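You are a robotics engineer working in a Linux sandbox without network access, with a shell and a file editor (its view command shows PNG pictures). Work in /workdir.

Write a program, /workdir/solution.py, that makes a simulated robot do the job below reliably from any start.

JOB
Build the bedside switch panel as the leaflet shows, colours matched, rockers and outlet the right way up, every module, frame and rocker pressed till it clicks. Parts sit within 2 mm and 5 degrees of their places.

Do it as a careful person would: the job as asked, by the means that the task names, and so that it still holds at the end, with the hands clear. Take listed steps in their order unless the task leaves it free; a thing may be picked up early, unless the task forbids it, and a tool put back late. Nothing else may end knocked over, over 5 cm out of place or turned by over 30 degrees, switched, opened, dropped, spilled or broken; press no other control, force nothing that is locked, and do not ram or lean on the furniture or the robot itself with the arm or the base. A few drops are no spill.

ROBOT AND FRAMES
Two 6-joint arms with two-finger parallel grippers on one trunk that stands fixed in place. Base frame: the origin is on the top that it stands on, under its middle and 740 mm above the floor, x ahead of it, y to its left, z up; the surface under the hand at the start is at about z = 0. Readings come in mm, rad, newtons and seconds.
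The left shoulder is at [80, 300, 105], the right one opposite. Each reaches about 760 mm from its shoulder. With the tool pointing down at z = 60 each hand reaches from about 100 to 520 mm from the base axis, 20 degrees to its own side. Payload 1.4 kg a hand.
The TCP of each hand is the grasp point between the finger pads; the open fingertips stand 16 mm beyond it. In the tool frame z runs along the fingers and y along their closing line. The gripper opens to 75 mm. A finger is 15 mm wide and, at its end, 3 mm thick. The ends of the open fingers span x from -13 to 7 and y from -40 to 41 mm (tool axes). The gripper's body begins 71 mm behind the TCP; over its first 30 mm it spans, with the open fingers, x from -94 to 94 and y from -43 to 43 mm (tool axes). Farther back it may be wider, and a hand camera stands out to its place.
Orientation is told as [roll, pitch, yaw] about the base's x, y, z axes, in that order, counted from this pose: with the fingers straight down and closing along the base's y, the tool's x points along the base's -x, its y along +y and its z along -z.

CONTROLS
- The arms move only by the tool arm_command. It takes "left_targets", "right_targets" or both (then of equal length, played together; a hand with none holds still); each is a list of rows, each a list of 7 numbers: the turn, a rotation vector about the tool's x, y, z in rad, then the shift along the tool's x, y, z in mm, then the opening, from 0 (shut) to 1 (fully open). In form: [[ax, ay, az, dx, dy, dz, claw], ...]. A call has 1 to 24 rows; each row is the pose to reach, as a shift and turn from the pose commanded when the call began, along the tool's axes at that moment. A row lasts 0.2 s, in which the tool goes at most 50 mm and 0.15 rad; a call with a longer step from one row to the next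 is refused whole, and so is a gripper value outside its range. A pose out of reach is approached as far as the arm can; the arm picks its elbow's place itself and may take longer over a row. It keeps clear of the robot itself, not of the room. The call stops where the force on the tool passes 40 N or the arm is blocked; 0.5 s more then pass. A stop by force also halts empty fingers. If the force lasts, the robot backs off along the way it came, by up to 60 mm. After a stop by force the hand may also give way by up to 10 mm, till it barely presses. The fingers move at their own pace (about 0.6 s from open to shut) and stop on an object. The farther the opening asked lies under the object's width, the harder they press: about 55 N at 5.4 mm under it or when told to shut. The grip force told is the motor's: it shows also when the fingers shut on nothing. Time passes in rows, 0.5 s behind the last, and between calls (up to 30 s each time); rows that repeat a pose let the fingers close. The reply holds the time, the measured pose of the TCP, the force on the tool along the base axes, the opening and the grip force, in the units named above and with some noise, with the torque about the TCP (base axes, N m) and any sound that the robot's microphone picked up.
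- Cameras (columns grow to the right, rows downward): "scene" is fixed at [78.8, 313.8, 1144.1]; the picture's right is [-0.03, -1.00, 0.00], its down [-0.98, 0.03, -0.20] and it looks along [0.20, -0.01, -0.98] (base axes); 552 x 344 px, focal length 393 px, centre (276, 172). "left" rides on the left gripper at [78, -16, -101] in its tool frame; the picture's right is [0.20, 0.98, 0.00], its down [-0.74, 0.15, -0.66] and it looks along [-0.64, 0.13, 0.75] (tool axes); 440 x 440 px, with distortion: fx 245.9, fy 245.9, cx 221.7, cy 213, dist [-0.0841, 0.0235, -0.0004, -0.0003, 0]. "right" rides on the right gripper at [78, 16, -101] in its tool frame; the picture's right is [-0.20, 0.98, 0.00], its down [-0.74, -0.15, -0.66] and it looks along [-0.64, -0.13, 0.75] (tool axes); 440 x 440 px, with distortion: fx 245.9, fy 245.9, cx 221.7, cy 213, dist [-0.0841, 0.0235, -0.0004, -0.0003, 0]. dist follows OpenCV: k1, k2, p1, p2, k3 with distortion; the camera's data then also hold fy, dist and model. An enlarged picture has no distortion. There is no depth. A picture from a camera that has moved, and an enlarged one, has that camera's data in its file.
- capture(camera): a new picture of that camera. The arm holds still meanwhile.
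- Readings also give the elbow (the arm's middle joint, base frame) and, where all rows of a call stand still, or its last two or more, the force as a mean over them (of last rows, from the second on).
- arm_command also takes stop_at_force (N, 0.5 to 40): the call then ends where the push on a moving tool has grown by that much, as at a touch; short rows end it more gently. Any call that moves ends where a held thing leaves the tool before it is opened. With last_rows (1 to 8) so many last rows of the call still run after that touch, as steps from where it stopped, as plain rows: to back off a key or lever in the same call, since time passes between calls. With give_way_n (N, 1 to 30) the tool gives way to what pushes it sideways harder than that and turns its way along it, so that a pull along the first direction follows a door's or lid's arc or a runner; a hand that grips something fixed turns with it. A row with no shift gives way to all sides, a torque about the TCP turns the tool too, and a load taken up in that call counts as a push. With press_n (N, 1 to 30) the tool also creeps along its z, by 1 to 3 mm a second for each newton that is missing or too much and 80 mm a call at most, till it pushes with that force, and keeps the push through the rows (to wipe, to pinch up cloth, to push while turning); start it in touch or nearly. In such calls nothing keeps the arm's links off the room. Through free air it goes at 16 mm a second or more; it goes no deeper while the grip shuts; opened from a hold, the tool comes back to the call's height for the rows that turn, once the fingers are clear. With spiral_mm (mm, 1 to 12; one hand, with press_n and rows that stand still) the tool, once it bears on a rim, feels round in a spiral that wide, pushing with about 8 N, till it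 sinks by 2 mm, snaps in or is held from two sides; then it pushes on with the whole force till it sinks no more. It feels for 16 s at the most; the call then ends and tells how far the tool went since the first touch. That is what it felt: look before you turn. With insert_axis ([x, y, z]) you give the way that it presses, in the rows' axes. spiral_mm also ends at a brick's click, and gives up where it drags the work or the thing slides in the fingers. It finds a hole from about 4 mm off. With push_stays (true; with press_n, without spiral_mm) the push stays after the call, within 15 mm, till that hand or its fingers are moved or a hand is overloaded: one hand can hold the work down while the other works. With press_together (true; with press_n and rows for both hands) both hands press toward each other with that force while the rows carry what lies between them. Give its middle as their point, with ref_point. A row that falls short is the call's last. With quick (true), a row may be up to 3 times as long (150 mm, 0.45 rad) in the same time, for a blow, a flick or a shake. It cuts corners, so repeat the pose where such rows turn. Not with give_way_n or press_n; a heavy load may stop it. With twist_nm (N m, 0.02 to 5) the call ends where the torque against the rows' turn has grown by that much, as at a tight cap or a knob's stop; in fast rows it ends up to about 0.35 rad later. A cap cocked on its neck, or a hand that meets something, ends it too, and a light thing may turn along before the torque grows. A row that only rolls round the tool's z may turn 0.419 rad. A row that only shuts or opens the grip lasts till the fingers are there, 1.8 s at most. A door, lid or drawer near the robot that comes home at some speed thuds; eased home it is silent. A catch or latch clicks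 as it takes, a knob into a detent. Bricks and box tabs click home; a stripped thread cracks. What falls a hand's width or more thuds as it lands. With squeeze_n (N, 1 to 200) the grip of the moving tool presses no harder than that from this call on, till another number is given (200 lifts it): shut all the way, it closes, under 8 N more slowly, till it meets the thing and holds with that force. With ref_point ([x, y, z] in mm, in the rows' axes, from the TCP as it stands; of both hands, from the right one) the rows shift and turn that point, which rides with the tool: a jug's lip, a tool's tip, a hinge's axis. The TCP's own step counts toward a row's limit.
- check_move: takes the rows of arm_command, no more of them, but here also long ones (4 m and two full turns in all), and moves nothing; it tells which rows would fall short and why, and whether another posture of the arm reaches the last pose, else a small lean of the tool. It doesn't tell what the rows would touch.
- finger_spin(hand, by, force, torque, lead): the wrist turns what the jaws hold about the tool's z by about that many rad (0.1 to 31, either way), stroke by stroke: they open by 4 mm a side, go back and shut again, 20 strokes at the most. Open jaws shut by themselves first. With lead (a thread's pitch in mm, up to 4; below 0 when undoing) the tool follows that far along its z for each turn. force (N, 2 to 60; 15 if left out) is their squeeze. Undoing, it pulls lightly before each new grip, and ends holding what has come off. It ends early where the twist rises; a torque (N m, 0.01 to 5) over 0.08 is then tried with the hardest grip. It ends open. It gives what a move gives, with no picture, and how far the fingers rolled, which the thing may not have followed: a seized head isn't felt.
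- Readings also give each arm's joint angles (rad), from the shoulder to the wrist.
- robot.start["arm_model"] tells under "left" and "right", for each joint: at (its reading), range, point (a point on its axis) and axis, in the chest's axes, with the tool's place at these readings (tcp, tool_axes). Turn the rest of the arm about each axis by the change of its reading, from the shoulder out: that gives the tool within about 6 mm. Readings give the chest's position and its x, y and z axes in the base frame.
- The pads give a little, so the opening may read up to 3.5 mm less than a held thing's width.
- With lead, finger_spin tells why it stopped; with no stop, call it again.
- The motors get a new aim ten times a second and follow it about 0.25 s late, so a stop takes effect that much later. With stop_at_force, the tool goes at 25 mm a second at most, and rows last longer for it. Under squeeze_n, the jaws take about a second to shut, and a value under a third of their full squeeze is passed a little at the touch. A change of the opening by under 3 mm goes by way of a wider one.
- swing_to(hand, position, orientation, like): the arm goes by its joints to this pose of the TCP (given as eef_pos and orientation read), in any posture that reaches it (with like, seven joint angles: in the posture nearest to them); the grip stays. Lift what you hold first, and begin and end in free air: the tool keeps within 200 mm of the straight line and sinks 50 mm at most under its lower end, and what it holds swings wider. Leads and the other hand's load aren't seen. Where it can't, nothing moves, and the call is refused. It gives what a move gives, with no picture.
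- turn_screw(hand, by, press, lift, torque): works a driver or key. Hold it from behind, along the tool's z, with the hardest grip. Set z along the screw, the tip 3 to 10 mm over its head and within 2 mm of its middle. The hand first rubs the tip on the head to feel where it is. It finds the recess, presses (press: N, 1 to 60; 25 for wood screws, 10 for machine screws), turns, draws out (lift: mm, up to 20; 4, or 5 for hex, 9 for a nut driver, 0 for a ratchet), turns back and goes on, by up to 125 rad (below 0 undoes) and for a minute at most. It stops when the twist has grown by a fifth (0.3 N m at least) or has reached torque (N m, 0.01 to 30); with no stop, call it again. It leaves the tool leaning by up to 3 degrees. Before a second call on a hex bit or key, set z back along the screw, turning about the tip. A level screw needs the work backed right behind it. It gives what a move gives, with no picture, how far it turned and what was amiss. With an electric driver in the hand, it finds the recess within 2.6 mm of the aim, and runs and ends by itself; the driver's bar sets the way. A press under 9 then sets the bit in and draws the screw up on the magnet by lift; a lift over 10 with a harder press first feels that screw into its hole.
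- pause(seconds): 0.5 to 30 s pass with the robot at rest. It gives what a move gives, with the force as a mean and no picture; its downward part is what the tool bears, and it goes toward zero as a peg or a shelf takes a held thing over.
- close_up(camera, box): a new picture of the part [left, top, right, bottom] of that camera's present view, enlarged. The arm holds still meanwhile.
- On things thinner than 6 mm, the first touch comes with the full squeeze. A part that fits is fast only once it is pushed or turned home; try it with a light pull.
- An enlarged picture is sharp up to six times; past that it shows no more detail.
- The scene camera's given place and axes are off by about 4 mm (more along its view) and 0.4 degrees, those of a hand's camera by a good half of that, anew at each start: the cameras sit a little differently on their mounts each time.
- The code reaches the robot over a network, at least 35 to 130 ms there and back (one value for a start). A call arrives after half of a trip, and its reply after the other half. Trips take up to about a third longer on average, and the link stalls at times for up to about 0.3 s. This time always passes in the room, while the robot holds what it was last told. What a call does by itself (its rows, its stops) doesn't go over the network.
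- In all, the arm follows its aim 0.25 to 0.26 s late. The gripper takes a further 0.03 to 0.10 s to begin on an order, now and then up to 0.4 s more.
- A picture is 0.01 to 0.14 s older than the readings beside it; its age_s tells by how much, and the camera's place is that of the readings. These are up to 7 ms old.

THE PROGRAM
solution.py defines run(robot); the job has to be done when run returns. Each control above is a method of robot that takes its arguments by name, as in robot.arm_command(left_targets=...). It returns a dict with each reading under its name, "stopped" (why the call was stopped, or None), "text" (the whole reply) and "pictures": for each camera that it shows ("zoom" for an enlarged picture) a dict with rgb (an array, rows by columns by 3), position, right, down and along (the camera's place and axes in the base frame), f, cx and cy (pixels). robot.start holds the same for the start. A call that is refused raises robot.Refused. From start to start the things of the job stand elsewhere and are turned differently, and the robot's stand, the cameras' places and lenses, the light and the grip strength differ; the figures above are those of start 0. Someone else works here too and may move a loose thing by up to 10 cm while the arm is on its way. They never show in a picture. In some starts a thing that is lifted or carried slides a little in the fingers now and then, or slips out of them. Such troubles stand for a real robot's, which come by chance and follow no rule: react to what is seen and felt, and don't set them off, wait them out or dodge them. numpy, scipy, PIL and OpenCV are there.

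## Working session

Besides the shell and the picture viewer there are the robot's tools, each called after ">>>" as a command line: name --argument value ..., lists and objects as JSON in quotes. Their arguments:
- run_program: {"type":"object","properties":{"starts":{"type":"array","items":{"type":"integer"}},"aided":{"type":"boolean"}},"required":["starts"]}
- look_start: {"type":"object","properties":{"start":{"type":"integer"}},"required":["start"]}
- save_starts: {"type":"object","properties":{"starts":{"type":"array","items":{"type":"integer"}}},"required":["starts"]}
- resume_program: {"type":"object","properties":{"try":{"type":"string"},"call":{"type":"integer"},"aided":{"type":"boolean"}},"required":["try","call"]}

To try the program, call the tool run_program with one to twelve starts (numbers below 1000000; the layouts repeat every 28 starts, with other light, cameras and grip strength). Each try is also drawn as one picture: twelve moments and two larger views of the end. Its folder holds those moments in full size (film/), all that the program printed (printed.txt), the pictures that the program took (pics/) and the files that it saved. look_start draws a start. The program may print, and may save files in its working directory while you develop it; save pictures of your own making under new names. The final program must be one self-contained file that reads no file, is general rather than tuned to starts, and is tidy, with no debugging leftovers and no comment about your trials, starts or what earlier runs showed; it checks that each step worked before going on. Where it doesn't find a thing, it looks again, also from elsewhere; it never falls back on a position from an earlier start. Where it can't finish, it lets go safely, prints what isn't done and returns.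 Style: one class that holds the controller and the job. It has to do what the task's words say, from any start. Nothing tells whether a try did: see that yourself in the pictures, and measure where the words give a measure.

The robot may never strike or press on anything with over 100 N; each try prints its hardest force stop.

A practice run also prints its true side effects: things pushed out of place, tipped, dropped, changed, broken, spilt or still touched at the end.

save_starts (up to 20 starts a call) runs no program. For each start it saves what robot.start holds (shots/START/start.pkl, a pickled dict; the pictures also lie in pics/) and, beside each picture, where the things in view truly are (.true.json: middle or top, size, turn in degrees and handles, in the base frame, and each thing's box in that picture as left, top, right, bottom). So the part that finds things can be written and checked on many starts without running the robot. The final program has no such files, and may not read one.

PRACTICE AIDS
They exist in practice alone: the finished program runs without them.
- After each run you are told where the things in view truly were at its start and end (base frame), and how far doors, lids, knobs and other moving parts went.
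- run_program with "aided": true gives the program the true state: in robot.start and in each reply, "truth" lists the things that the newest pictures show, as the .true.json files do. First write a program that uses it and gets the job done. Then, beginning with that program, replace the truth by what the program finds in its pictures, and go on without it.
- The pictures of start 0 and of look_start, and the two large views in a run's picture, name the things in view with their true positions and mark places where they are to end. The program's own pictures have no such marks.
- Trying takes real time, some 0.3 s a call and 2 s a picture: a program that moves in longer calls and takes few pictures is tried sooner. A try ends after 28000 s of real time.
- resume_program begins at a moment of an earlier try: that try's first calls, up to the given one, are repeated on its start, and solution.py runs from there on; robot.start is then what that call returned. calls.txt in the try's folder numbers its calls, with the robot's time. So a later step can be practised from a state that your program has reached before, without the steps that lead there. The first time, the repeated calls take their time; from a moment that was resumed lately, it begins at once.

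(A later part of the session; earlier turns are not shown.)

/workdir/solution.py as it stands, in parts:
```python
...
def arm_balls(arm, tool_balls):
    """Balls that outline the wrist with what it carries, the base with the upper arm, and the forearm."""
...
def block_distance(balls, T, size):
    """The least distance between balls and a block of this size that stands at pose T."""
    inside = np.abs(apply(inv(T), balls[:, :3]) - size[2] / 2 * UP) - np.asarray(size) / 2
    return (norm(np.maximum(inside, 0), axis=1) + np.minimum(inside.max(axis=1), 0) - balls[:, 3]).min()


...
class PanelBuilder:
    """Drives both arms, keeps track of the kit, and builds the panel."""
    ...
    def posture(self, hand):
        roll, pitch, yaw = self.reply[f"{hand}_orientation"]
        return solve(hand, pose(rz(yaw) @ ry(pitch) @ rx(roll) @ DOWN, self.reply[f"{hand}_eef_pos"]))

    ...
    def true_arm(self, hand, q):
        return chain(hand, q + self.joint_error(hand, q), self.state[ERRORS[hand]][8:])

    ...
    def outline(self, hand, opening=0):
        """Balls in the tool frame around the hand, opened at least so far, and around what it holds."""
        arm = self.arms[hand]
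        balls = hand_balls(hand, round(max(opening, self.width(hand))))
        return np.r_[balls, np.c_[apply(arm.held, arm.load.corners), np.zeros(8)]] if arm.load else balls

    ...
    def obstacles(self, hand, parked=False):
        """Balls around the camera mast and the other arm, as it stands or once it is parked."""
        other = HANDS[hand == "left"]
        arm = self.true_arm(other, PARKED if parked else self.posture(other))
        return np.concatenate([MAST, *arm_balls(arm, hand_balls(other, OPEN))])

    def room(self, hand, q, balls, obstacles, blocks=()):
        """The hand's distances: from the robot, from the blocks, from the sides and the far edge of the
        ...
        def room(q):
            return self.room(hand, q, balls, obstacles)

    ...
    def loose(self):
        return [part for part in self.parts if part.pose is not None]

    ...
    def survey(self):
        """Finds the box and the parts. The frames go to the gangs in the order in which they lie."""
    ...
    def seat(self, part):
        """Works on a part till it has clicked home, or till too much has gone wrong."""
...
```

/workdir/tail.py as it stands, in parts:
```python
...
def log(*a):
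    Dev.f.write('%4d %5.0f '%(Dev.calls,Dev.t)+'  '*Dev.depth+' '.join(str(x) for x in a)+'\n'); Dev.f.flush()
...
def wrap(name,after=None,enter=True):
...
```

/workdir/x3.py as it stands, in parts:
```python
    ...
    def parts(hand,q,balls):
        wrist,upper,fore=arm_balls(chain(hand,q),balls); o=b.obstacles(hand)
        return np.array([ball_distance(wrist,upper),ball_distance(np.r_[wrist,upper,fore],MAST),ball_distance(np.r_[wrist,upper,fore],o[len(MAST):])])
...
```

View /workdir/v/o.png

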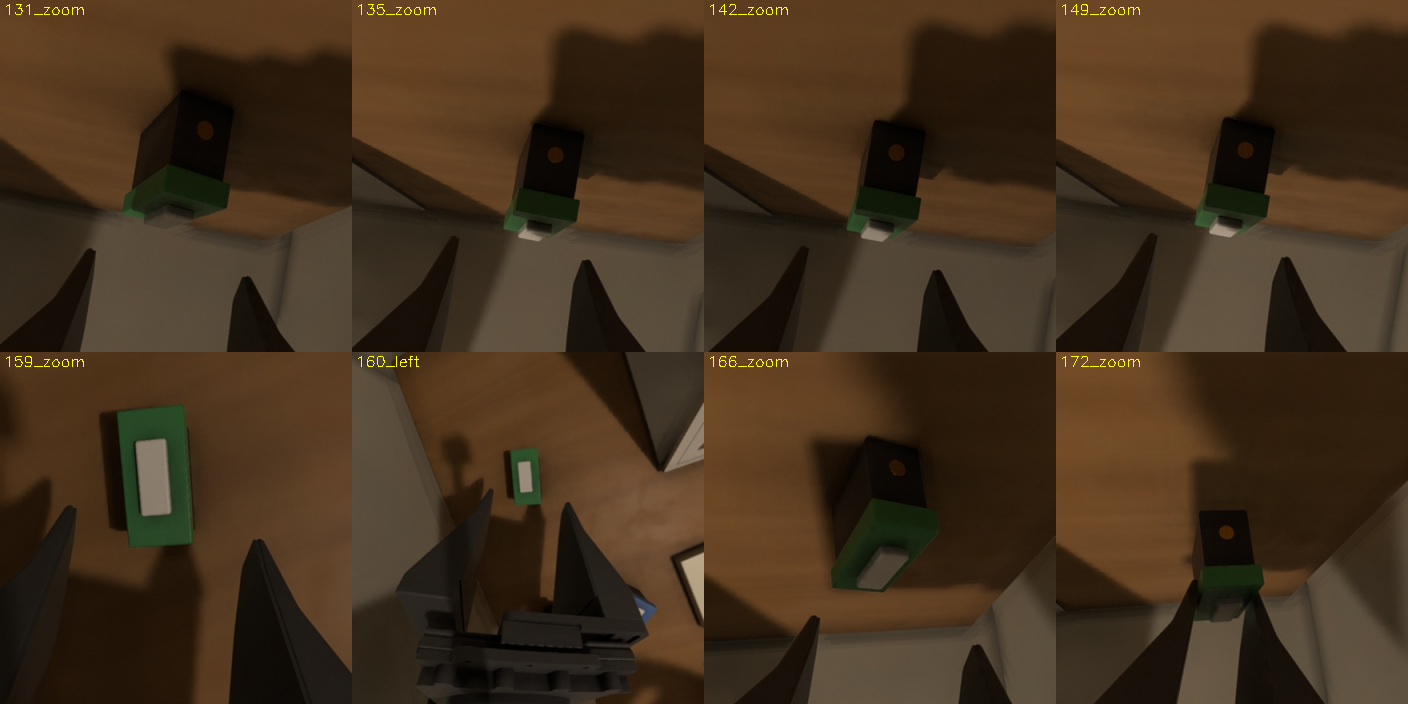

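```bash
cd /workdir && for r in 038_start112 038_start132; do grep -B5 "raised.*not free" runs/$r/dev.txt | head -7 | cut -c1-200; done; for r in 031_start77 035_start75; do grep -B3 "raised.*fingers met" runs/$r/dev.txt | head -9 | cut -c1-200; done; cat x8.py; cat build.sh
cat > x9.py <<'E'


def _build(self):
    self.survey()
    for part in self.parts[:2]: self.seat(part)
PanelBuilder.build=_build
def _a(b,r,hand,T,h,f,p,*a,**k):
    q=b.posture(hand); w=arm_balls(b.true_arm(hand,q),b.outline(hand))[0]
    log('   q',q.round(2),'cmd-q',(1000*(b.arms[hand].command-q)).round(),'near',[(p.name,round(block_distance(w,p.pose,p.size),1)) for p in b.loose() if block_distance(w,p.pose,p.size)<30],'bulk %.1f'%b.room(hand,q,b.outline(hand),b.obstacles(hand)).bulk)
wrap('stroke',_a,False)
E
./build.sh tail.py x9.py; tail -3 solution.py
```

```text
 475  1067 deliver right grey rocker
 475  1067   free_spot right .
 475  1067   put_down right (205 13 -0) (205 13 -0)
 477  1073     travelled right [ 1.37  0.57 -0.02 -0.26 -0.33  0.88] [204.  21.  46.]
 478  1076     stroke to h -3.0 F 3.0: at [-0.8  2.4  8. ] [ 0.9 -0.4  0.5] force [-1.6, 3.0, 9.2] w 43.4
 478  1076     raised RuntimeError('the spot for it is not free')
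 478  1076   raised RuntimeError('the spot for it is not free')
 496  1188 deliver right blue rocker
 496  1188   free_spot right .
 496  1188   put_down right (135 -61 -0) (135 -61 -0)
 498  1195     travelled right [ 1.35  0.58  0.01 -0.1  -0.15  0.24] [138. -48.  41.]
 499  1198     stroke to h -3.0 F 3.0: at [0.1 4.8 8.2] [ 1.4 -0.1 -0.1] force [0.8, 1.4, 7.3] w 43.4
 499  1198     raised RuntimeError('the spot for it is not free')
 499  1198   raised RuntimeError('the spot for it is not free')
 138   375   note frame 3 1.42 (267 273 53 -87deg up 1.00) err 2.3 2.8 -0.5deg foot 52 tilt 0
 139   380   settled miss [-1.1  0.4 -0.5] [ 0.   0.3 -0. ]
 140   383   stroke to h 0.0 F 0.8: at [0.1 1.  4.3] [ 0.4 -0.  -0.3] force [-0.7, -1.4, 3.3] w 62.7
 140   383   raised RuntimeError('the fingers met something')
--
 182   498   note frame 3 1.53 (263 271 50 94deg up 1.00) err -2.1 0.6 -1.1deg foot 52 tilt 0
 183   503   settled miss [-0.3  1.  -0.5] [-0.2  0.2  0.2]
 184   506   stroke to h 0.0 F 0.8: at [0.3 2.4 4.7] [0.5 0.1 0.2] force [0.9, 1.0, 2.0] w 63.0
 184   506   raised RuntimeError('the fingers met something')
 296   641   note grey module 2.16 (298 -25 31 91deg up 1.00) err 0.3 1.4 0.2deg foot 29 tilt 0
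 298   652   settled miss [0.6 0.  2.8] [ 0.2 -0.5 -0.2] bias [ 0  0 -1  1  9 -2]
 299   654   stroke to h 0.0 F 0.8: at [ 1.7  0.2 15.8] [-0.3 -1.9  0.2] force [-2.4, 0.2, 6.5] w 71.4
 299   654   raised RuntimeError('the fingers met something')
--
 306   675   note grey module 2.13 (299 -33 30 91deg up 1.00) err 0.7 -5.4 0.2deg foot 29 tilt 0
 308   686   settled miss [ 0.7 -0.6  2.5] [-0.2 -0.4 -0.1] bias [ 1  0 -2  1 -5 -1]
 309   688   stroke to h 0.0 F 0.8: at [ 1.1 -0.2 15.9] [ 0.3 -1.9  0.1] force [-3.0, 1.0, 6.2] w 64.9
 309   688   raised RuntimeError('the fingers met something')


def _survey_only(self):
    self.survey()
    for p in self.parts: log('END', p.name, vs_truth(p.name, p.pose))
    print('missing', [p.name for p in self.parts if p.pose is None], 'views', len(Dev.views))
PanelBuilder.build=_survey_only
PanelBuilder.finish=lambda self: None
#!/bin/bash
# build.sh [dev tail ...] : solution.py = src parts + tails
cd /workdir
cat src/p1.py src/p2.py src/p3.py src/p4.py $(ls src/p5.py src/p6.py 2>/dev/null) > core.py
cat core.py "$@" > solution.py
    q=b.posture(hand); w=arm_balls(b.true_arm(hand,q),b.outline(hand))[0]
    log('   q',q.round(2),'cmd-q',(1000*(b.arms[hand].command-q)).round(),'near',[(p.name,round(block_distance(w,p.pose,p.size),1)) for p in b.loose() if block_distance(w,p.pose,p.size)<30],'bulk %.1f'%b.room(hand,q,b.outline(hand),b.obstacles(hand)).bulk)
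wrap('stroke',_a,False)
```

>>> run_program --starts '[280005]' --aided true

```text
start 280005: the program ran to its end; ended at 321 s after 159 calls; force stops 0; side effects: none; picture: runs/044_start280005/film.png
truly, at the start (base frame, mm): switch box middle [278.0, 326.0, 26.0], turned -89.0 degrees; red switch module middle [217.0, 582.0, 18.0], turned 53.0 degrees; do-not-disturb rocker middle [344.0, -33.0, 5.0], turned -79.0 degrees; green switch module middle [580.0, 633.0, 18.0], turned 74.0 degrees; make-up-room rocker middle [148.0, 75.0, 5.0], turned 15.0 degrees; blue switch module middle [447.0, 587.0, 18.0], turned 133.0 degrees; bed lamp rocker middle [207.0, -53.0, 5.0], turned -123.0 degrees; yellow switch module middle [225.0, 684.0, 18.0], turned 111.0 degrees; desk lamp rocker middle [276.0, 18.0, 5.0], turned -127.0 degrees; grey switch module middle [371.0, 595.0, 18.0], turned -74.0 degrees; master rocker middle [477.0, 14.0, 5.0], turned -83.0 degrees; outlet module middle [329.0, 671.0, 18.0], turned -107.0 degrees; cover frame middle [427.0, 481.0, 6.0], turned -83.0 degrees; cover frame middle [437.0, 368.0, 6.0], turned -90.0 degrees; cover frame middle [431.0, 250.0, 6.0], turned 20.0 degrees; cover frame middle [476.0, 122.0, 6.0], turned -97.0 degrees
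truly, at the end (base frame, mm): switch box middle [278.0, 326.0, 26.0], turned -89.0 degrees; red switch module middle [275.0, 466.0, 46.0], turned 92.0 degrees; do-not-disturb rocker middle [344.0, -33.0, 5.0], turned -79.0 degrees; green switch module middle [276.0, 443.0, 46.0], turned 92.0 degrees; make-up-room rocker middle [148.0, 75.0, 5.0], turned 15.0 degrees; blue switch module middle [447.0, 587.0, 18.0], turned 133.0 degrees; bed lamp rocker middle [207.0, -53.0, 5.0], turned -123.0 degrees; yellow switch module middle [225.0, 684.0, 18.0], turned 111.0 degrees; desk lamp rocker middle [276.0, 18.0, 5.0], turned -127.0 degrees; grey switch module middle [371.0, 595.0, 18.0], turned -74.0 degrees; master rocker middle [477.0, 14.0, 5.0], turned -83.0 degrees; outlet module middle [329.0, 671.0, 18.0], turned -107.0 degrees; cover frame middle [427.0, 481.0, 6.0], turned -83.0 degrees; cover frame middle [437.0, 368.0, 6.0], turned -90.0 degrees; cover frame middle [431.0, 250.0, 6.0], turned 20.0 degrees; cover frame middle [476.0, 122.0, 6.0], turned -97.0 degrees
green module: the left hand does not reach there
Not done: blue module, yellow module, grey module, outlet, frame 1, frame 2, frame 3, frame 4, red rocker, green rocker, blue rocker, yellow rocker, grey rocker
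```

```bash
cd /workdir && ./build.sh && cmp solution.py old/solution_042.py && echo restored; sed -n '/take green module/,$p' runs/044_start280005/dev.txt | grep -v "fit v\|likeness\|look v" | head -70 | cut -c1-210
```

```text
restored
 103   194 take green module
 103   194   way left z [ 0.   -0.76 -0.64] y [ 1. -0.  0.] at [ 0. 13. 35.] open 42 effort 22.5 rest 4.0
 107   203   travelled left [ 0.72  1.11 -1.05 -0.65 -0.68 -0.81] [565. 635.  63.]
 108   203   recognise green module 1.63 (579 631 -4 74deg up 1.00) err -0.8 -2.1 -0.0deg foot 0 tilt 0
 108   203   note green module 1.63 (565 633 0 74deg up 1.00) err -15.2 0.0 -0.0deg foot 0 tilt 0
 110   214   settled miss [-0.3 -0.4 -2.1] [ 0.   0.1 -0.1] bias [  1   8 -22  12  -1  -1]
 111   216   stroke to h -1.2 F 0.2: at [-0.5  0.2 -2.5] [-0.   0.3  0. ] force [0.4, 0.5, 0.1] w 41.8
 111   216      q [ 0.71  1.13 -0.99 -0.71 -0.68 -0.83] cmd-q [  1.   3. -12.   6.  -2.   0.] near [('green module', np.float64(7.7))] bulk 12.0
 112   218   grip 0 -> 20.8
 112   218   lose green module [579.24 630.86  13.92]
 112   218   raised RuntimeError('the left hand does not reach there')
 112   218 deliver left green module
 112   218   free_spot left .
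 112   218   put_down left (240 579 -0) (240 579 -0)
 115   224     travelled left [ 1.09 -0.3   0.98 -1.52 -0.23 -0.24] [232. 573.  62.]
 116   227     stroke to h -3.0 F 3.0: at [1.1 2.6 1.8] [-0.1 -0.   0. ] force [-1.3, -1.3, 5.4] w 20.8
 116   227        q [ 1.1  -0.23  1.03 -1.64 -0.23 -0.24] cmd-q [-0. 20. 16. 35.  7. -1.] near [] bulk 16.9
 117   228     stroke to h 0.0 F 0.5: at [0.5 2.  1.7] [-0.   0.2 -0.1] force [-0.6, 0.0, 0.3] w 20.8
 117   228        q [ 1.1  -0.23  1.02 -1.63 -0.23 -0.25] cmd-q [-0.  5. -6.  9.  0.  3.] near [] bulk 18.9
 118   230     grip 38.8 -> 38.7
 118   230 take green module
 118   230   way left z [ 0.  0. -1.] y [0. 1. 0.] at [ 0.  0. 42.] open 65 effort 0.3 rest 0.3
 122   238   travelled left [ 1.12  0.3   0.14 -0.43  0.01  1.2 ] [241. 583.  70.]
 123   238   recognise green module 2.23 (242 584 3 135deg up 1.00) err 1.1 0.5 -0.4deg foot 0 tilt 0
 123   238   note green module 2.23 (241 584 0 135deg up 1.00) err -0.1 1.2 -0.4deg foot 0 tilt 0
 125   249   settled miss [0.  0.8 1.2] [-0.1 -0.   0. ] bias [ 0  4 -8  4  1  0]
 126   251   stroke to h -1.2 F 0.2: at [0.  1.8 1. ] [ 0.2 -0.1  0. ] force [-0.7, -0.2, 0.1] w 64.9
 126   251      q [ 1.11  0.33  0.19 -0.52  0.02  1.19] cmd-q [-3.  4.  2. -2.  2.  3.] near [('green module', np.float64(8.0))] bulk 87.6
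 127   253   grip 0 -> 43.8
 127   253   lose green module [242.11 583.51  20.6 ]
 128   255   stroke to h 24.0 F 0.0: at [ 0.2  0.9 22.3] [-0.3  0.  -0.1] force [-1.0, -0.7, -0.1] w 43.8
 128   255      q [ 1.11  0.31  0.12 -0.43  0.01  1.19] cmd-q [-1. -6. -3.  4.  3.  3.] near [] bulk 109.3
 129   255   held off [ 0.6 -0.   0.2] [-0.1  0.   0.8]
 129   255 deliver left green module
 129   255   insert left (-118 0 28)
 131   259     travelled left [ 0.71  0.05  0.23 -0.28  0.01  0.85] [277. 445. 118.]
 132   259     held off [ 0.  -0.2  0.1] [-0.5 -0.1  0.4]
 132   259     box (279 325 0 -89deg up 1.00) err 0.9 -0.9 0.2deg foot 0 tilt 0 errs [ 0.3 -0.1 -0.1 -0.4 -0.4  2.1  0.1  0.3] [-2.  0. -2.]
 132   259     line_up left (-118 0 28) (278 325 1)
 134   269       settled miss [-0.3 -0.1  0.3] [-0.2  0.2  0. ] bias [ 0  0 -3  0  2 -2]
 135   269       held off [-0.   0.1  0.1] [-0.7 -0.3  0.3]
 137   280       settled miss [-0.6 -0.3 -0.4] [0.1 0.2 0. ] bias [ 2  1 -3  1 -1 -3]
 138   280       held off [ 0.1 -0.2  0.2] [-0.6 -0.1  0.3]
 139   285       settled miss [0.1 0.3 0.4] [-0.1  0.1  0.1] bias [ 2  1 -3  1 -1 -3]
 140   285       held off [ 0.7 -0.2  0.3] [-0.4  0.7  0.7]
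 141   291     stroke to h 14.5 F 3.0: at [-0.1 -0.3 16.4] [ 0.  -0.5 -0.1] force [0.2, 0.3, 1.5] w 43.8
 141   291        q [ 0.7   0.06  0.34 -0.4   0.02  0.86] cmd-q [-1. 18.  5. -9. 13.  1.] near [] bulk 129.5
 142   294     stroke to h 2.0 F 1.5: at [ 0.2 -0.1  8.6] [ 0.  -0.6 -0.1] force [0.1, 0.4, 6.5] w 43.8
 142   294        q [ 0.7   0.06  0.37 -0.43  0.02  0.86] cmd-q [ -1.  17.  16. -22.   9.   2.] near [] bulk 121.6
 142   294     bear_down left (276 444 70) [275.5  443.    28.34]
 143   295       stroke to h 0.5 F 1.5: at [ 0.2 -0.2  8.5] [ 0.1 -0.6 -0.1] force [0.9, 0.9, 6.1] w 43.8
 143   295          q [ 0.7   0.06  0.37 -0.43  0.02  0.86] cmd-q [ -0.  20.  18. -25.   9.   1.] near [] bulk 121.4
 144   296       stroke to h 0.5 F 2.5: at [-0.2  0.3  8. ] [ 0.1 -0.6 -0.1] force [0.8, -0.5, 7.2] w 43.8
 144   296          q [ 0.71  0.06  0.37 -0.44  0.02  0.86] cmd-q [ -2.  23.  19. -26.  12.   3.] near [] bulk 120.9
 145   297       stroke to h 0.5 F 3.5: at [-0.2  0.3  7.9] [ 0.1 -0.6 -0.1] force [0.1, 0.0, 7.9] w 43.8
 145   297          q [ 0.71  0.06  0.37 -0.44  0.02  0.86] cmd-q [ -2.  26.  21. -29.  15.   3.] near [] bulk 120.8
 146   298       stroke to h 0.5 F 4.5: at [-0.2  0.4  7.5] [ 0.  -0.5 -0.1] force [0.1, 0.1, 9.0] w 43.8
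 146   298          q [ 0.71  0.06  0.37 -0.43  0.02  0.86] cmd-q [ -2.  25.  27. -34.  17.   3.] near [] bulk 120.6
 147   299       stroke to h 0.5 F 5.5: at [-0.1  0.7  7.5] [ 0.  -0.6  0. ] force [-0.7, -0.7, 9.6] w 43.8
 147   299          q [ 0.71  0.06  0.37 -0.44  0.02  0.86] cmd-q [ -4.  29.  28. -35.  21.   3.] near [] bulk 120.5
 148   301       stroke to h 0.5 F 7.0: at [0.  0.5 7. ] [ 0.  -0.5 -0.1] force [-1.5, 1.2, 10.8] w 43.8
 148   301          q [ 0.7   0.07  0.37 -0.44  0.02  0.86] cmd-q [ -2.  31.  33. -39.  24.   3.] near [] bulk 120.1
 149   302       stroke to h 0.5 F 9.0: at [0.3 0.4 6.3] [ 0.  -0.3 -0.2] force [-1.0, -0.3, 12.2] w 43.8
 149   302          q [ 0.7   0.07  0.37 -0.44  0.02  0.86] cmd-q [ -1.  35.  38. -44.  29.   4.] near [] bulk 119.5
 150   303       stroke to h 0.5 F 12.0: at [-0.2  0.5  5.7] [ 0.  -0.3 -0.1] force [-0.1, 0.3, 14.7] w 43.8
 150   303          q [ 0.7   0.07  0.37 -0.44  0.02  0.86] cmd-q [ -2.  45.  42. -50.  38.   4.] near [] bulk 118.9
 151   304       ! arm_command {'heard': 'snap'}
 151   304       stroke to h 0.5 F 16.0: at [-0.1  0.9 -0.9] [-0.2  0.   0. ] force [-0.9, -0.3, 14.6] w 43.8
 151   304          q [ 0.71  0.08  0.39 -0.46  0.02  0.86] cmd-q [ -2.  42.  40. -43.  49.   2.] near [] bulk 111.9
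 152   306       stroke to h 0.0 F 0.5: at [0.6 0.1 0.3] [-0.2 -0.2 -0.1] force [-1.0, -0.5, -0.1] w 43.8
```

```bash
cd /workdir; cmp solution.py old/solution_042.py
```

```text
(no output)
```

>>> run_program --starts '[280033,280034,280036,280040,280046,280047,280048,280049,280050,280051,280052,280054]' --aided false

```text
start 280033: the program ran to its end; ended at 1237 s after 584 calls; force stops 0; side effects: none; picture: runs/045_start280033/film.png
truly, at the start (base frame, mm): switch box middle [278.0, 326.0, 26.0], turned -89.0 degrees; red switch module middle [217.0, 582.0, 18.0], turned 53.0 degrees; do-not-disturb rocker middle [344.0, -33.0, 5.0], turned -79.0 degrees; green switch module middle [580.0, 633.0, 18.0], turned 74.0 degrees; make-up-room rocker middle [148.0, 75.0, 5.0], turned 15.0 degrees; blue switch module middle [447.0, 587.0, 18.0], turned 133.0 degrees; bed lamp rocker middle [207.0, -53.0, 5.0], turned -123.0 degrees; yellow switch module middle [225.0, 684.0, 18.0], turned 111.0 degrees; desk lamp rocker middle [276.0, 18.0, 5.0], turned -127.0 degrees; grey switch module middle [371.0, 595.0, 18.0], turned -74.0 degrees; outlet module middle [329.0, 671.0, 18.0], turned -107.0 degrees; cover frame middle [427.0, 481.0, 6.0], turned -83.0 degrees; cover frame middle [437.0, 368.0, 6.0], turned -90.0 degrees; cover frame middle [431.0, 250.0, 6.0], turned 20.0 degrees; cover frame middle [476.0, 122.0, 6.0], turned -97.0 degrees; brown pump head middle [411.0, -270.0, 9.0], turned -90.0 degrees
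truly, at the end (base frame, mm): switch box middle [278.0, 326.0, 26.0], turned -89.0 degrees; do-not-disturb rocker middle [275.0, 466.0, 65.0], turned -88.0 degrees; green switch module middle [276.0, 443.0, 46.0], turned 92.0 degrees; make-up-room rocker middle [276.0, 443.0, 65.0], turned -88.0 degrees; blue switch module middle [277.0, 380.0, 46.0], turned -89.0 degrees; bed lamp rocker middle [277.0, 380.0, 65.0], turned -89.0 degrees; desk lamp rocker middle [278.0, 357.0, 65.0], turned -89.0 degrees; grey switch module middle [279.0, 283.0, 46.0], turned 91.0 degrees; master rocker middle [279.0, 283.0, 65.0], turned -89.0 degrees; outlet module middle [282.0, 197.0, 46.0], turned -88.0 degrees; cover frame middle [275.0, 455.0, 58.0], turned -88.0 degrees; cover frame middle [277.0, 369.0, 58.0], turned -179.0 degrees; cover frame middle [279.0, 283.0, 58.0], turned -88.0 degrees; cover frame middle [282.0, 197.0, 58.0], turned 91.0 degrees; drip grid middle [322.0, -123.0, 13.0], turned 0.0 degrees; leaflet middle [641.0, 310.0, 133.0], turned -90.0 degrees
green module: the left hand does not reach there
The panel is built.

start 280034: the program ran to its end; ended at 1172 s after 526 calls; force stops 0; side effects: none; picture: runs/045_start280034/film.png
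truly, at the start (base frame, mm): switch box middle [223.0, 105.0, 26.0], turned -101.0 degrees; red switch module middle [227.0, 352.0, 18.0], turned 94.0 degrees; green switch module middle [373.0, 394.0, 18.0], turned -105.0 degrees; make-up-room rocker middle [113.0, -158.0, 5.0], turned -79.0 degrees; blue switch module middle [468.0, 450.0, 18.0], turned -87.0 degrees; bed lamp rocker middle [149.0, -203.0, 5.0], turned 92.0 degrees; yellow switch module middle [244.0, 483.0, 18.0], turned 150.0 degrees; desk lamp rocker middle [354.0, -160.0, 5.0], turned -172.0 degrees; grey switch module middle [311.0, 361.0, 18.0], turned -90.0 degrees; master rocker middle [425.0, -169.0, 5.0], turned 39.0 degrees; outlet module middle [355.0, 460.0, 18.0], turned 56.0 degrees; cover frame middle [456.0, 301.0, 6.0], turned -55.0 degrees; cover frame middle [475.0, 176.0, 6.0], turned -86.0 degrees; cover frame middle [404.0, 64.0, 6.0], turned 169.0 degrees; cover frame middle [432.0, -57.0, 6.0], turned -96.0 degrees; body wash bottle middle [412.0, -395.0, 65.0], turned -90.0 degrees
truly, at the end (base frame, mm): switch box middle [223.0, 105.0, 26.0], turned -101.0 degrees; red switch module middle [249.0, 243.0, 46.0], turned -101.0 degrees; do-not-disturb rocker middle [249.0, 243.0, 65.0], turned -100.0 degrees; green switch module middle [245.0, 220.0, 46.0], turned 79.0 degrees; make-up-room rocker middle [245.0, 220.0, 65.0], turned -101.0 degrees; blue switch module middle [233.0, 158.0, 46.0], turned 80.0 degrees; bed lamp rocker middle [233.0, 158.0, 65.0], turned -101.0 degrees; yellow switch module middle [229.0, 136.0, 46.0], turned 79.0 degrees; desk lamp rocker middle [229.0, 135.0, 65.0], turned -101.0 degrees; grey switch module middle [215.0, 63.0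, 46.0], turned 79.0 degrees; master rocker middle [215.0, 63.0, 65.0], turned -101.0 degrees; outlet module middle [199.0, -22.0, 46.0], turned -101.0 degrees; cover frame middle [247.0, 232.0, 58.0], turned 169.0 degrees; cover frame middle [231.0, 147.0, 58.0], turned 79.0 degrees; cover frame middle [215.0, 63.0, 58.0], turned -11.0 degrees; cover frame middle [199.0, -22.0, 58.0], turned -101.0 degrees
yellow rocker: the fingers missed it
The panel is built.

start 280036: the program ran to its end; ended at 1265 s after 563 calls; force stops 0; side effects: none; picture: runs/045_start280036/film.png
truly, at the start (base frame, mm): switch box middle [286.0, 13.0, 26.0], turned -91.0 degrees; red switch module middle [159.0, 169.0, 18.0], turned 8.0 degrees; do-not-disturb rocker middle [447.0, -261.0, 5.0], turned 79.0 degrees; green switch module middle [420.0, 378.0, 18.0], turned -173.0 degrees; make-up-room rocker middle [87.0, -79.0, 5.0], turned 128.0 degrees; blue switch module middle [461.0, 271.0, 18.0], turned -93.0 degrees; bed lamp rocker middle [203.0, -385.0, 5.0], turned -17.0 degrees; yellow switch module middle [178.0, 258.0, 18.0], turned -69.0 degrees; desk lamp rocker middle [237.0, -271.0, 5.0], turned -82.0 degrees; grey switch module middle [341.0, 256.0, 18.0], turned -145.0 degrees; master rocker middle [431.0, -325.0, 5.0], turned 81.0 degrees; outlet module middle [316.0, 371.0, 18.0], turned -115.0 degrees; cover frame middle [437.0, 187.0, 6.0], turned -83.0 degrees; cover frame middle [458.0, 72.0, 6.0], turned 175.0 degrees; cover frame middle [455.0, -34.0, 6.0], turned -85.0 degrees; cover frame middle [457.0, -187.0, 6.0], turned -2.0 degrees
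truly, at the end (base frame, mm): switch box middle [286.0, 13.0, 26.0], turned -91.0 degrees; red switch module middle [289.0, 153.0, 46.0], turned -91.0 degrees; do-not-disturb rocker middle [289.0, 153.0, 65.0], turned -91.0 degrees; make-up-room rocker middle [289.0, 130.0, 65.0], turned -91.0 degrees; blue switch module middle [287.0, 67.0, 46.0], turned 89.0 degrees; bed lamp rocker middle [287.0, 67.0, 65.0], turned -92.0 degrees; yellow switch module middle [287.0, 44.0, 46.0], turned 89.0 degrees; desk lamp rocker middle [287.0, 44.0, 65.0], turned -91.0 degrees; grey switch module middle [285.0, -30.0, 46.0], turned -91.0 degrees; master rocker middle [285.0, -30.0, 65.0], turned -92.0 degrees; outlet module middle [283.0, -116.0, 46.0], turned -92.0 degrees; cover frame middle [289.0, 142.0, 58.0], turned 179.0 degrees; cover frame middle [287.0, 56.0, 58.0], turned 179.0 degrees; cover frame middle [285.0, -30.0, 58.0], turned -91.0 degrees; cover frame middle [283.0, -116.0, 58.0], turned -2.0 degrees; conditioner bottle middle [332.0, -495.0, 65.0], turned -90.0 degrees
The panel is built.

start 280040: the program ran to its end; ended at 1289 s after 590 calls; force stops 0; side effects: none; picture: runs/045_start280040/film.png
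truly, at the start (base frame, mm): switch box middle [297.0, 110.0, 26.0], turned -90.0 degrees; red switch module middle [189.0, 397.0, 18.0], turned 87.0 degrees; do-not-disturb rocker middle [368.0, -244.0, 5.0], turned -72.0 degrees; green switch module middle [455.0, 450.0, 18.0], turned -105.0 degrees; make-up-room rocker middle [121.0, -71.0, 5.0], turned -129.0 degrees; blue switch module middle [478.0, 361.0, 18.0], turned 95.0 degrees; bed lamp rocker middle [243.0, -169.0, 5.0], turned 22.0 degrees; yellow switch module middle [100.0, 474.0, 18.0], turned -8.0 degrees; desk lamp rocker middle [312.0, -167.0, 5.0], turned 115.0 degrees; grey switch module middle [328.0, 383.0, 18.0], turned -95.0 degrees; master rocker middle [465.0, -173.0, 5.0], turned -74.0 degrees; outlet module middle [335.0, 451.0, 18.0], turned -90.0 degrees; cover frame middle [451.0, 281.0, 6.0], turned -75.0 degrees; cover frame middle [460.0, 163.0, 6.0], turned -96.0 degrees; cover frame middle [437.0, 53.0, 6.0], turned -90.0 degrees; cover frame middle [450.0, -63.0, 6.0], turned 61.0 degrees
truly, at the end (base frame, mm): switch box middle [297.0, 110.0, 26.0], turned -90.0 degrees; do-not-disturb rocker middle [297.0, 250.0, 65.0], turned -89.0 degrees; make-up-room rocker middle [297.0, 228.0, 65.0], turned -90.0 degrees; bed lamp rocker middle [297.0, 164.0, 65.0], turned -90.0 degrees; desk lamp rocker middle [297.0, 142.0, 65.0], turned -90.0 degrees; grey switch module middle [297.0, 67.0, 46.0], turned 90.0 degrees; master rocker middle [297.0, 67.0, 65.0], turned -89.0 degrees; outlet module middle [297.0, -19.0, 46.0], turned -90.0 degrees; cover frame middle [297.0, 239.0, 58.0], turned -179.0 degrees; cover frame middle [297.0, 153.0, 58.0], turned 90.0 degrees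; cover frame middle [297.0, 67.0, 58.0], turned 180.0 degrees; cover frame middle [297.0, -19.0, 58.0], turned 0.0 degrees; conditioner bottle middle [332.0, -395.0, 65.0], turned -90.0 degrees; drip grid middle [322.0, -323.0, 13.0], turned 0.0 degrees; shampoo bottle middle [252.0, -395.0, 65.0], turned -90.0 degrees; body wash bottle middle [412.0, -395.0, 65.0], turned -90.0 degrees
frame 4: left arm: stopped in row 7 (left hand): the held thing left the tool; the commanded pose is now the measured one
blue rocker: the left hand does not reach there
The panel is built.

start 280046: the program ran to its end; ended at 1181 s after 565 calls; force stops 0; side effects: none; picture: runs/045_start280046/film.png
truly, at the start (base frame, mm): switch box middle [279.0, 302.0, 26.0], turned -89.0 degrees; red switch module middle [160.0, 494.0, 18.0], turned 88.0 degrees; do-not-disturb rocker middle [442.0, -26.0, 5.0], turned -35.0 degrees; green switch module middle [457.0, 654.0, 18.0], turned -121.0 degrees; make-up-room rocker middle [127.0, 164.0, 5.0], turned -93.0 degrees; blue switch module middle [364.0, 570.0, 18.0], turned 98.0 degrees; bed lamp rocker middle [232.0, -55.0, 5.0], turned 101.0 degrees; yellow switch module middle [148.0, 619.0, 18.0], turned -64.0 degrees; desk lamp rocker middle [318.0, 25.0, 5.0], turned 100.0 degrees; grey switch module middle [237.0, 587.0, 18.0], turned 91.0 degrees; master rocker middle [553.0, 37.0, 5.0], turned -65.0 degrees; outlet module middle [321.0, 649.0, 18.0], turned 128.0 degrees; cover frame middle [452.0, 474.0, 6.0], turned -101.0 degrees; cover frame middle [434.0, 356.0, 6.0], turned -93.0 degrees; cover frame middle [418.0, 245.0, 6.0], turned -80.0 degrees; cover frame middle [424.0, 123.0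, 6.0], turned -81.0 degrees
truly, at the end (base frame, mm): switch box middle [279.0, 302.0, 26.0], turned -89.0 degrees; do-not-disturb rocker middle [278.0, 443.0, 65.0], turned -89.0 degrees; make-up-room rocker middle [278.0, 420.0, 65.0], turned -89.0 degrees; bed lamp rocker middle [279.0, 357.0, 65.0], turned -89.0 degrees; desk lamp rocker middle [279.0, 334.0, 65.0], turned -89.0 degrees; grey switch module middle [280.0, 259.0, 46.0], turned 90.0 degrees; master rocker middle [280.0, 259.0, 65.0], turned -90.0 degrees; outlet module middle [281.0, 173.0, 46.0], turned -89.0 degrees; cover frame middle [278.0, 431.0, 58.0], turned 91.0 degrees; cover frame middle [279.0, 345.0, 58.0], turned -179.0 degrees; cover frame middle [280.0, 259.0, 58.0], turned -180.0 degrees; cover frame middle [281.0, 173.0, 58.0], turned -179.0 degrees; drip grid middle [322.0, -123.0, 13.0], turned 0.0 degrees; shampoo bottle middle [252.0, -195.0, 65.0], turned -90.0 degrees; conditioner bottle middle [332.0, -195.0, 65.0], turned -90.0 degrees; body wash bottle middle [412.0, -195.0, 65.0], turned -90.0 degrees
The panel is built.

start 280047: the program ran to its end; ended at 1248 s after 596 calls; force stops 0; side effects: none; picture: runs/045_start280047/film.png
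truly, at the start (base frame, mm): switch box middle [297.0, 16.0, 26.0], turned -88.0 degrees; red switch module middle [203.0, 272.0, 18.0], turned -112.0 degrees; do-not-disturb rocker middle [355.0, -324.0, 5.0], turned -40.0 degrees; green switch module middle [398.0, 286.0, 18.0], turned 25.0 degrees; make-up-room rocker middle [153.0, -167.0, 5.0], turned -147.0 degrees; blue switch module middle [504.0, 292.0, 18.0], turned 131.0 degrees; bed lamp rocker middle [263.0, -275.0, 5.0], turned -97.0 degrees; yellow switch module middle [263.0, 355.0, 18.0], turned 56.0 degrees; desk lamp rocker middle [386.0, -255.0, 5.0], turned -26.0 degrees; grey switch module middle [317.0, 283.0, 18.0], turned -55.0 degrees; master rocker middle [495.0, -297.0, 5.0], turned -59.0 degrees; outlet module middle [355.0, 384.0, 18.0], turned -122.0 degrees; cover frame middle [446.0, 181.0, 6.0], turned 22.0 degrees; cover frame middle [424.0, 67.0, 6.0], turned -90.0 degrees; cover frame middle [454.0, -43.0, 6.0], turned -74.0 degrees; cover frame middle [455.0, -153.0, 6.0], turned -91.0 degrees
truly, at the end (base frame, mm): switch box middle [297.0, 16.0, 26.0], turned -88.0 degrees; red switch module middle [294.0, 157.0, 46.0], turned 91.0 degrees; do-not-disturb rocker middle [294.0, 157.0, 65.0], turned -89.0 degrees; green switch module middle [294.0, 134.0, 46.0], turned -88.0 degrees; make-up-room rocker middle [294.0, 134.0, 65.0], turned -89.0 degrees; blue switch module middle [296.0, 71.0, 46.0], turned 92.0 degrees; bed lamp rocker middle [296.0, 71.0, 65.0], turned -88.0 degrees; yellow switch module middle [297.0, 48.0, 46.0], turned -89.0 degrees; desk lamp rocker middle [297.0, 48.0, 65.0], turned -88.0 degrees; grey switch module middle [298.0, -27.0, 46.0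], turned -89.0 degrees; master rocker middle [298.0, -27.0, 65.0], turned -88.0 degrees; outlet module middle [301.0, -113.0, 46.0], turned -89.0 degrees; cover frame middle [294.0, 145.0, 58.0], turned 1.0 degrees; cover frame middle [296.0, 59.0, 58.0], turned -179.0 degrees; cover frame middle [298.0, -27.0, 58.0], turned -89.0 degrees; cover frame middle [301.0, -113.0, 58.0], turned -89.0 degrees
The panel is built.

start 280048: the program ran to its end; ended at 1378 s after 596 calls; force stops 0; side effects: none; picture: runs/045_start280048/film.png
truly, at the start (base frame, mm): switch box middle [270.0, 93.0, 26.0], turned -93.0 degrees; red switch module middle [240.0, 329.0, 18.0], turned -115.0 degrees; do-not-disturb rocker middle [373.0, -268.0, 5.0], turned -149.0 degrees; green switch module middle [291.0, 389.0, 18.0], turned -78.0 degrees; make-up-room rocker middle [123.0, -5.0, 5.0], turned 77.0 degrees; blue switch module middle [575.0, 361.0, 18.0], turned 0.0 degrees; bed lamp rocker middle [85.0, -177.0, 5.0], turned -163.0 degrees; yellow switch module middle [165.0, 435.0, 18.0], turned 57.0 degrees; desk lamp rocker middle [283.0, -178.0, 5.0], turned -31.0 degrees; grey switch module middle [354.0, 348.0, 18.0], turned -94.0 degrees; master rocker middle [477.0, -178.0, 5.0], turned -91.0 degrees; outlet module middle [430.0, 411.0, 18.0], turned -119.0 degrees; cover frame middle [437.0, 282.0, 6.0], turned -90.0 degrees; cover frame middle [436.0, 180.0, 6.0], turned -90.0 degrees; cover frame middle [430.0, 61.0, 6.0], turned -101.0 degrees; cover frame middle [412.0, -63.0, 6.0], turned -92.0 degrees
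truly, at the end (base frame, mm): switch box middle [270.0, 93.0, 26.0], turned -93.0 degrees; red switch module middle [278.0, 233.0, 46.0], turned 87.0 degrees; do-not-disturb rocker middle [278.0, 233.0, 65.0], turned -94.0 degrees; green switch module middle [277.0, 210.0, 46.0], turned 87.0 degrees; make-up-room rocker middle [277.0, 210.0, 65.0], turned -93.0 degrees; blue switch module middle [273.0, 147.0, 46.0], turned -93.0 degrees; bed lamp rocker middle [273.0, 147.0, 65.0], turned -93.0 degrees; yellow switch module middle [272.0, 124.0, 46.0], turned 87.0 degrees; desk lamp rocker middle [272.0, 124.0, 65.0], turned -93.0 degrees; grey switch module middle [268.0, 50.0, 46.0], turned 87.0 degrees; master rocker middle [268.0, 50.0, 65.0], turned -93.0 degrees; outlet module middle [264.0, -36.0, 46.0], turned -93.0 degrees; cover frame middle [277.0, 222.0, 58.0], turned -93.0 degrees; cover frame middle [273.0, 136.0, 58.0], turned 87.0 degrees; cover frame middle [268.0, 50.0, 58.0], turned 87.0 degrees; cover frame middle [264.0, -36.0, 58.0], turned -93.0 degrees
blue rocker: the spot for it is not free
The panel is built.

start 280049: the program ran to its end; ended at 981 s after 484 calls; force stops 0; side effects: none; picture: runs/045_start280049/film.png
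truly, at the start (base frame, mm): switch box middle [259.0, 312.0, 26.0], turned -82.0 degrees; red switch module middle [105.0, 504.0, 18.0], turned 65.0 degrees; do-not-disturb rocker middle [382.0, -18.0, 5.0], turned -117.0 degrees; green switch module middle [393.0, 686.0, 18.0], turned -172.0 degrees; make-up-room rocker middle [161.0, 80.0, 5.0], turned 75.0 degrees; blue switch module middle [422.0, 590.0, 18.0], turned 78.0 degrees; bed lamp rocker middle [251.0, -36.0, 5.0], turned 59.0 degrees; yellow switch module middle [177.0, 571.0, 18.0], turned -134.0 degrees; desk lamp rocker middle [277.0, 74.0, 5.0], turned -51.0 degrees; grey switch module middle [337.0, 555.0, 18.0], turned -90.0 degrees; master rocker middle [467.0, 17.0, 5.0], turned -55.0 degrees; outlet module middle [270.0, 579.0, 18.0], turned -113.0 degrees; cover frame middle [435.0, 488.0, 6.0], turned 145.0 degrees; cover frame middle [449.0, 367.0, 6.0], turned -96.0 degrees; cover frame middle [464.0, 256.0, 6.0], turned -83.0 degrees; cover frame middle [475.0, 133.0, 6.0], turned -91.0 degrees
truly, at the end (base frame, mm): switch box middle [259.0, 313.0, 26.0], turned -82.0 degrees; red switch module middle [240.0, 452.0, 46.0], turned -82.0 degrees; do-not-disturb rocker middle [240.0, 452.0, 65.0], turned -82.0 degrees; green switch module middle [244.0, 429.0, 46.0], turned 98.0 degrees; make-up-room rocker middle [244.0, 429.0, 65.0], turned -82.0 degrees; blue switch module middle [252.0, 366.0, 46.0], turned -82.0 degrees; bed lamp rocker middle [252.0, 366.0, 65.0], turned -82.0 degrees; yellow switch module middle [255.0, 344.0, 46.0], turned 98.0 degrees; desk lamp rocker middle [255.0, 344.0, 65.0], turned -83.0 degrees; grey switch module middle [265.0, 270.0, 46.0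], turned -82.0 degrees; master rocker middle [265.0, 270.0, 65.0], turned -83.0 degrees; outlet module middle [276.0, 185.0, 46.0], turned -82.0 degrees; cover frame middle [242.0, 440.0, 58.0], turned 98.0 degrees; cover frame middle [253.0, 355.0, 58.0], turned -172.0 degrees; cover frame middle [265.0, 270.0, 58.0], turned -172.0 degrees; cover frame middle [276.0, 185.0, 58.0], turned -173.0 degrees
frame 4: left arm: stopped in row 7 (left hand): the held thing left the tool; the commanded pose is now the measured one
The panel is built.

start 280050: the program ran to its end; ended at 1291 s after 587 calls; force stops 0; side effects: none; picture: runs/045_start280050/film.png
truly, at the start (base frame, mm): switch box middle [290.0, 10.0, 26.0], turned -90.0 degrees; red switch module middle [139.0, 186.0, 18.0], turned -176.0 degrees; do-not-disturb rocker middle [305.0, -316.0, 5.0], turned 145.0 degrees; green switch module middle [574.0, 297.0, 18.0], turned 115.0 degrees; make-up-room rocker middle [271.0, -229.0, 5.0], turned 165.0 degrees; blue switch module middle [353.0, 253.0, 18.0], turned -94.0 degrees; bed lamp rocker middle [234.0, -338.0, 5.0], turned 145.0 degrees; yellow switch module middle [145.0, 326.0, 18.0], turned -55.0 degrees; desk lamp rocker middle [383.0, -221.0, 5.0], turned 4.0 degrees; grey switch module middle [397.0, 164.0, 18.0], turned -94.0 degrees; master rocker middle [446.0, -281.0, 5.0], turned 143.0 degrees; outlet module middle [468.0, 386.0, 18.0], turned 152.0 degrees; cover frame middle [481.0, 198.0, 6.0], turned -93.0 degrees; cover frame middle [458.0, 64.0, 6.0], turned 113.0 degrees; cover frame middle [423.0, -59.0, 6.0], turned -93.0 degrees; cover frame middle [457.0, -168.0, 6.0], turned -96.0 degrees
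truly, at the end (base frame, mm): switch box middle [290.0, 10.0, 26.0], turned -90.0 degrees; red switch module middle [291.0, 150.0, 46.0], turned 90.0 degrees; do-not-disturb rocker middle [291.0, 150.0, 65.0], turned -90.0 degrees; green switch module middle [290.0, 127.0, 46.0], turned -90.0 degrees; make-up-room rocker middle [290.0, 127.0, 65.0], turned -90.0 degrees; blue switch module middle [290.0, 64.0, 46.0], turned 90.0 degrees; bed lamp rocker middle [290.0, 64.0, 65.0], turned -90.0 degrees; yellow switch module middle [290.0, 41.0, 46.0], turned 90.0 degrees; desk lamp rocker middle [290.0, 41.0, 65.0], turned -90.0 degrees; grey switch module middle [290.0, -33.0, 46.0], turned -90.0 degrees; master rocker middle [290.0, -33.0, 65.0], turned -90.0 degrees; outlet module middle [289.0, -119.0, 46.0], turned -91.0 degrees; cover frame middle [290.0, 139.0, 58.0], turned 90.0 degrees; cover frame middle [290.0, 53.0, 58.0], turned -1.0 degrees; cover frame middle [290.0, -33.0, 58.0], turned -90.0 degrees; cover frame middle [289.0, -119.0, 58.0], turned -91.0 degrees
The panel is built.

start 280051: the program ran to its end; ended at 1160 s after 553 calls; force stops 0; side effects: none; picture: runs/045_start280051/film.png
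truly, at the start (base frame, mm): switch box middle [296.0, 325.0, 26.0], turned -90.0 degrees; red switch module middle [168.0, 480.0, 18.0], turned 101.0 degrees; do-not-disturb rocker middle [189.0, 55.0, 5.0], turned -14.0 degrees; green switch module middle [471.0, 653.0, 18.0], turned -116.0 degrees; make-up-room rocker middle [276.0, 60.0, 5.0], turned -29.0 degrees; blue switch module middle [418.0, 593.0, 18.0], turned -102.0 degrees; bed lamp rocker middle [256.0, -31.0, 5.0], turned 57.0 degrees; yellow switch module middle [122.0, 614.0, 18.0], turned 32.0 degrees; desk lamp rocker middle [364.0, 57.0, 5.0], turned 10.0 degrees; grey switch module middle [299.0, 573.0, 18.0], turned 97.0 degrees; master rocker middle [532.0, 16.0, 5.0], turned 94.0 degrees; outlet module middle [318.0, 659.0, 18.0], turned 37.0 degrees; cover frame middle [432.0, 498.0, 6.0], turned -86.0 degrees; cover frame middle [423.0, 360.0, 6.0], turned 0.0 degrees; cover frame middle [432.0, 250.0, 6.0], turned -77.0 degrees; cover frame middle [436.0, 99.0, 6.0], turned -89.0 degrees
truly, at the end (base frame, mm): switch box middle [296.0, 325.0, 26.0], turned -90.0 degrees; do-not-disturb rocker middle [296.0, 465.0, 65.0], turned -90.0 degrees; make-up-room rocker middle [296.0, 443.0, 65.0], turned -90.0 degrees; bed lamp rocker middle [296.0, 379.0, 65.0], turned -90.0 degrees; desk lamp rocker middle [296.0, 357.0, 65.0], turned -90.0 degrees; grey switch module middle [297.0, 282.0, 46.0], turned -90.0 degrees; master rocker middle [297.0, 282.0, 65.0], turned -90.0 degrees; outlet module middle [297.0, 196.0, 46.0], turned -90.0 degrees; cover frame middle [296.0, 454.0, 58.0], turned -90.0 degrees; cover frame middle [296.0, 368.0, 58.0], turned -89.0 degrees; cover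 frame middle [297.0, 282.0, 58.0], turned -180.0 degrees; cover frame middle [297.0, 196.0, 58.0], turned -90.0 degrees; drip grid middle [322.0, -123.0, 13.0], turned 0.0 degrees; conditioner bottle middle [332.0, -195.0, 65.0], turned -90.0 degrees; shampoo bottle middle [252.0, -195.0, 65.0], turned -90.0 degrees; body wash bottle middle [412.0, -195.0, 65.0], turned -90.0 degrees
red module: the box is not where it was
The panel is built.

start 280052: the program ran to its end; ended at 1237 s after 549 calls; force stops 0; side effects: none; picture: runs/045_start280052/film.png
truly, at the start (base frame, mm): switch box middle [312.0, 299.0, 26.0], turned -91.0 degrees; do-not-disturb rocker middle [323.0, -2.0, 5.0], turned 75.0 degrees; green switch module middle [556.0, 609.0, 18.0], turned 168.0 degrees; make-up-room rocker middle [206.0, 17.0, 5.0], turned -128.0 degrees; blue switch module middle [385.0, 615.0, 18.0], turned -61.0 degrees; bed lamp rocker middle [194.0, 77.0, 5.0], turned -127.0 degrees; yellow switch module middle [80.0, 625.0, 18.0], turned 56.0 degrees; desk lamp rocker middle [332.0, 63.0, 5.0], turned -169.0 degrees; grey switch module middle [304.0, 592.0, 18.0], turned -26.0 degrees; master rocker middle [451.0, 2.0, 5.0], turned -74.0 degrees; cover frame middle [464.0, 484.0, 6.0], turned -125.0 degrees; cover frame middle [458.0, 355.0, 6.0], turned -86.0 degrees; cover frame middle [437.0, 253.0, 6.0], turned -90.0 degrees; cover frame middle [462.0, 130.0, 6.0], turned -97.0 degrees; brown pump head middle [411.0, -270.0, 9.0], turned -90.0 degrees; body wash bottle middle [412.0, -195.0, 65.0], turned -90.0 degrees
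truly, at the end (base frame, mm): switch box middle [312.0, 299.0, 26.0], turned -91.0 degrees; red switch module middle [315.0, 439.0, 46.0], turned -91.0 degrees; do-not-disturb rocker middle [315.0, 439.0, 65.0], turned -91.0 degrees; green switch module middle [315.0, 417.0, 46.0], turned -91.0 degrees; make-up-room rocker middle [315.0, 417.0, 65.0], turned -91.0 degrees; blue switch module middle [313.0, 353.0, 46.0], turned 89.0 degrees; bed lamp rocker middle [313.0, 354.0, 65.0], turned -91.0 degrees; yellow switch module middle [313.0, 331.0, 46.0], turned -91.0 degrees; desk lamp rocker middle [313.0, 331.0, 65.0], turned -91.0 degrees; grey switch module middle [311.0, 256.0, 46.0], turned 89.0 degrees; master rocker middle [311.0, 256.0, 65.0], turned -92.0 degrees; outlet module middle [310.0, 170.0, 46.0], turned -91.0 degrees; cover frame middle [315.0, 428.0, 58.0], turned 89.0 degrees; cover frame middle [313.0, 342.0, 58.0], turned -91.0 degrees; cover frame middle [311.0, 256.0, 58.0], turned 179.0 degrees; cover frame middle [310.0, 170.0, 58.0], turned 89.0 degrees
The panel is built.

start 280054: the program ran to its end; ended at 1171 s after 540 calls; force stops 0; side effects: none; picture: runs/045_start280054/film.png
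truly, at the start (base frame, mm): switch box middle [275.0, 103.0, 26.0], turned -92.0 degrees; red switch module middle [245.0, 337.0, 18.0], turned -72.0 degrees; do-not-disturb rocker middle [328.0, -221.0, 5.0], turned -173.0 degrees; green switch module middle [557.0, 350.0, 18.0], turned 166.0 degrees; make-up-room rocker middle [98.0, -25.0, 5.0], turned 4.0 degrees; blue switch module middle [450.0, 377.0, 18.0], turned -114.0 degrees; bed lamp rocker middle [103.0, -162.0, 5.0], turned 24.0 degrees; yellow switch module middle [202.0, 448.0, 18.0], turned -123.0 degrees; desk lamp rocker middle [245.0, -142.0, 5.0], turned 24.0 degrees; grey switch module middle [277.0, 400.0, 18.0], turned -105.0 degrees; master rocker middle [396.0, -227.0, 5.0], turned 16.0 degrees; outlet module middle [303.0, 482.0, 18.0], turned -81.0 degrees; cover frame middle [472.0, 289.0, 6.0], turned -162.0 degrees; cover frame middle [411.0, 160.0, 6.0], turned -6.0 degrees; cover frame middle [437.0, 39.0, 6.0], turned -87.0 degrees; cover frame middle [434.0, -77.0, 6.0], turned -76.0 degrees
truly, at the end (base frame, mm): switch box middle [275.0, 103.0, 26.0], turned -92.0 degrees; red switch module middle [279.0, 244.0, 46.0], turned 88.0 degrees; do-not-disturb rocker middle [279.0, 244.0, 65.0], turned -92.0 degrees; green switch module middle [279.0, 221.0, 46.0], turned -92.0 degrees; make-up-room rocker middle [279.0, 221.0, 65.0], turned -91.0 degrees; blue switch module middle [277.0, 158.0, 46.0], turned 88.0 degrees; bed lamp rocker middle [277.0, 158.0, 65.0], turned -92.0 degrees; yellow switch module middle [276.0, 135.0, 46.0], turned 88.0 degrees; desk lamp rocker middle [276.0, 135.0, 65.0], turned -92.0 degrees; grey switch module middle [273.0, 60.0, 46.0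], turned 88.0 degrees; master rocker middle [273.0, 60.0, 65.0], turned -92.0 degrees; outlet module middle [271.0, -25.0, 46.0], turned -92.0 degrees; cover frame middle [279.0, 232.0, 58.0], turned 178.0 degrees; cover frame middle [276.0, 146.0, 58.0], turned 178.0 degrees; cover frame middle [273.0, 60.0, 58.0], turned 178.0 degrees; cover frame middle [271.0, -25.0, 58.0], turned -91.0 degrees
blue rocker: left arm: left hand out of reach, approached as far as the arm can
The panel is built.
```

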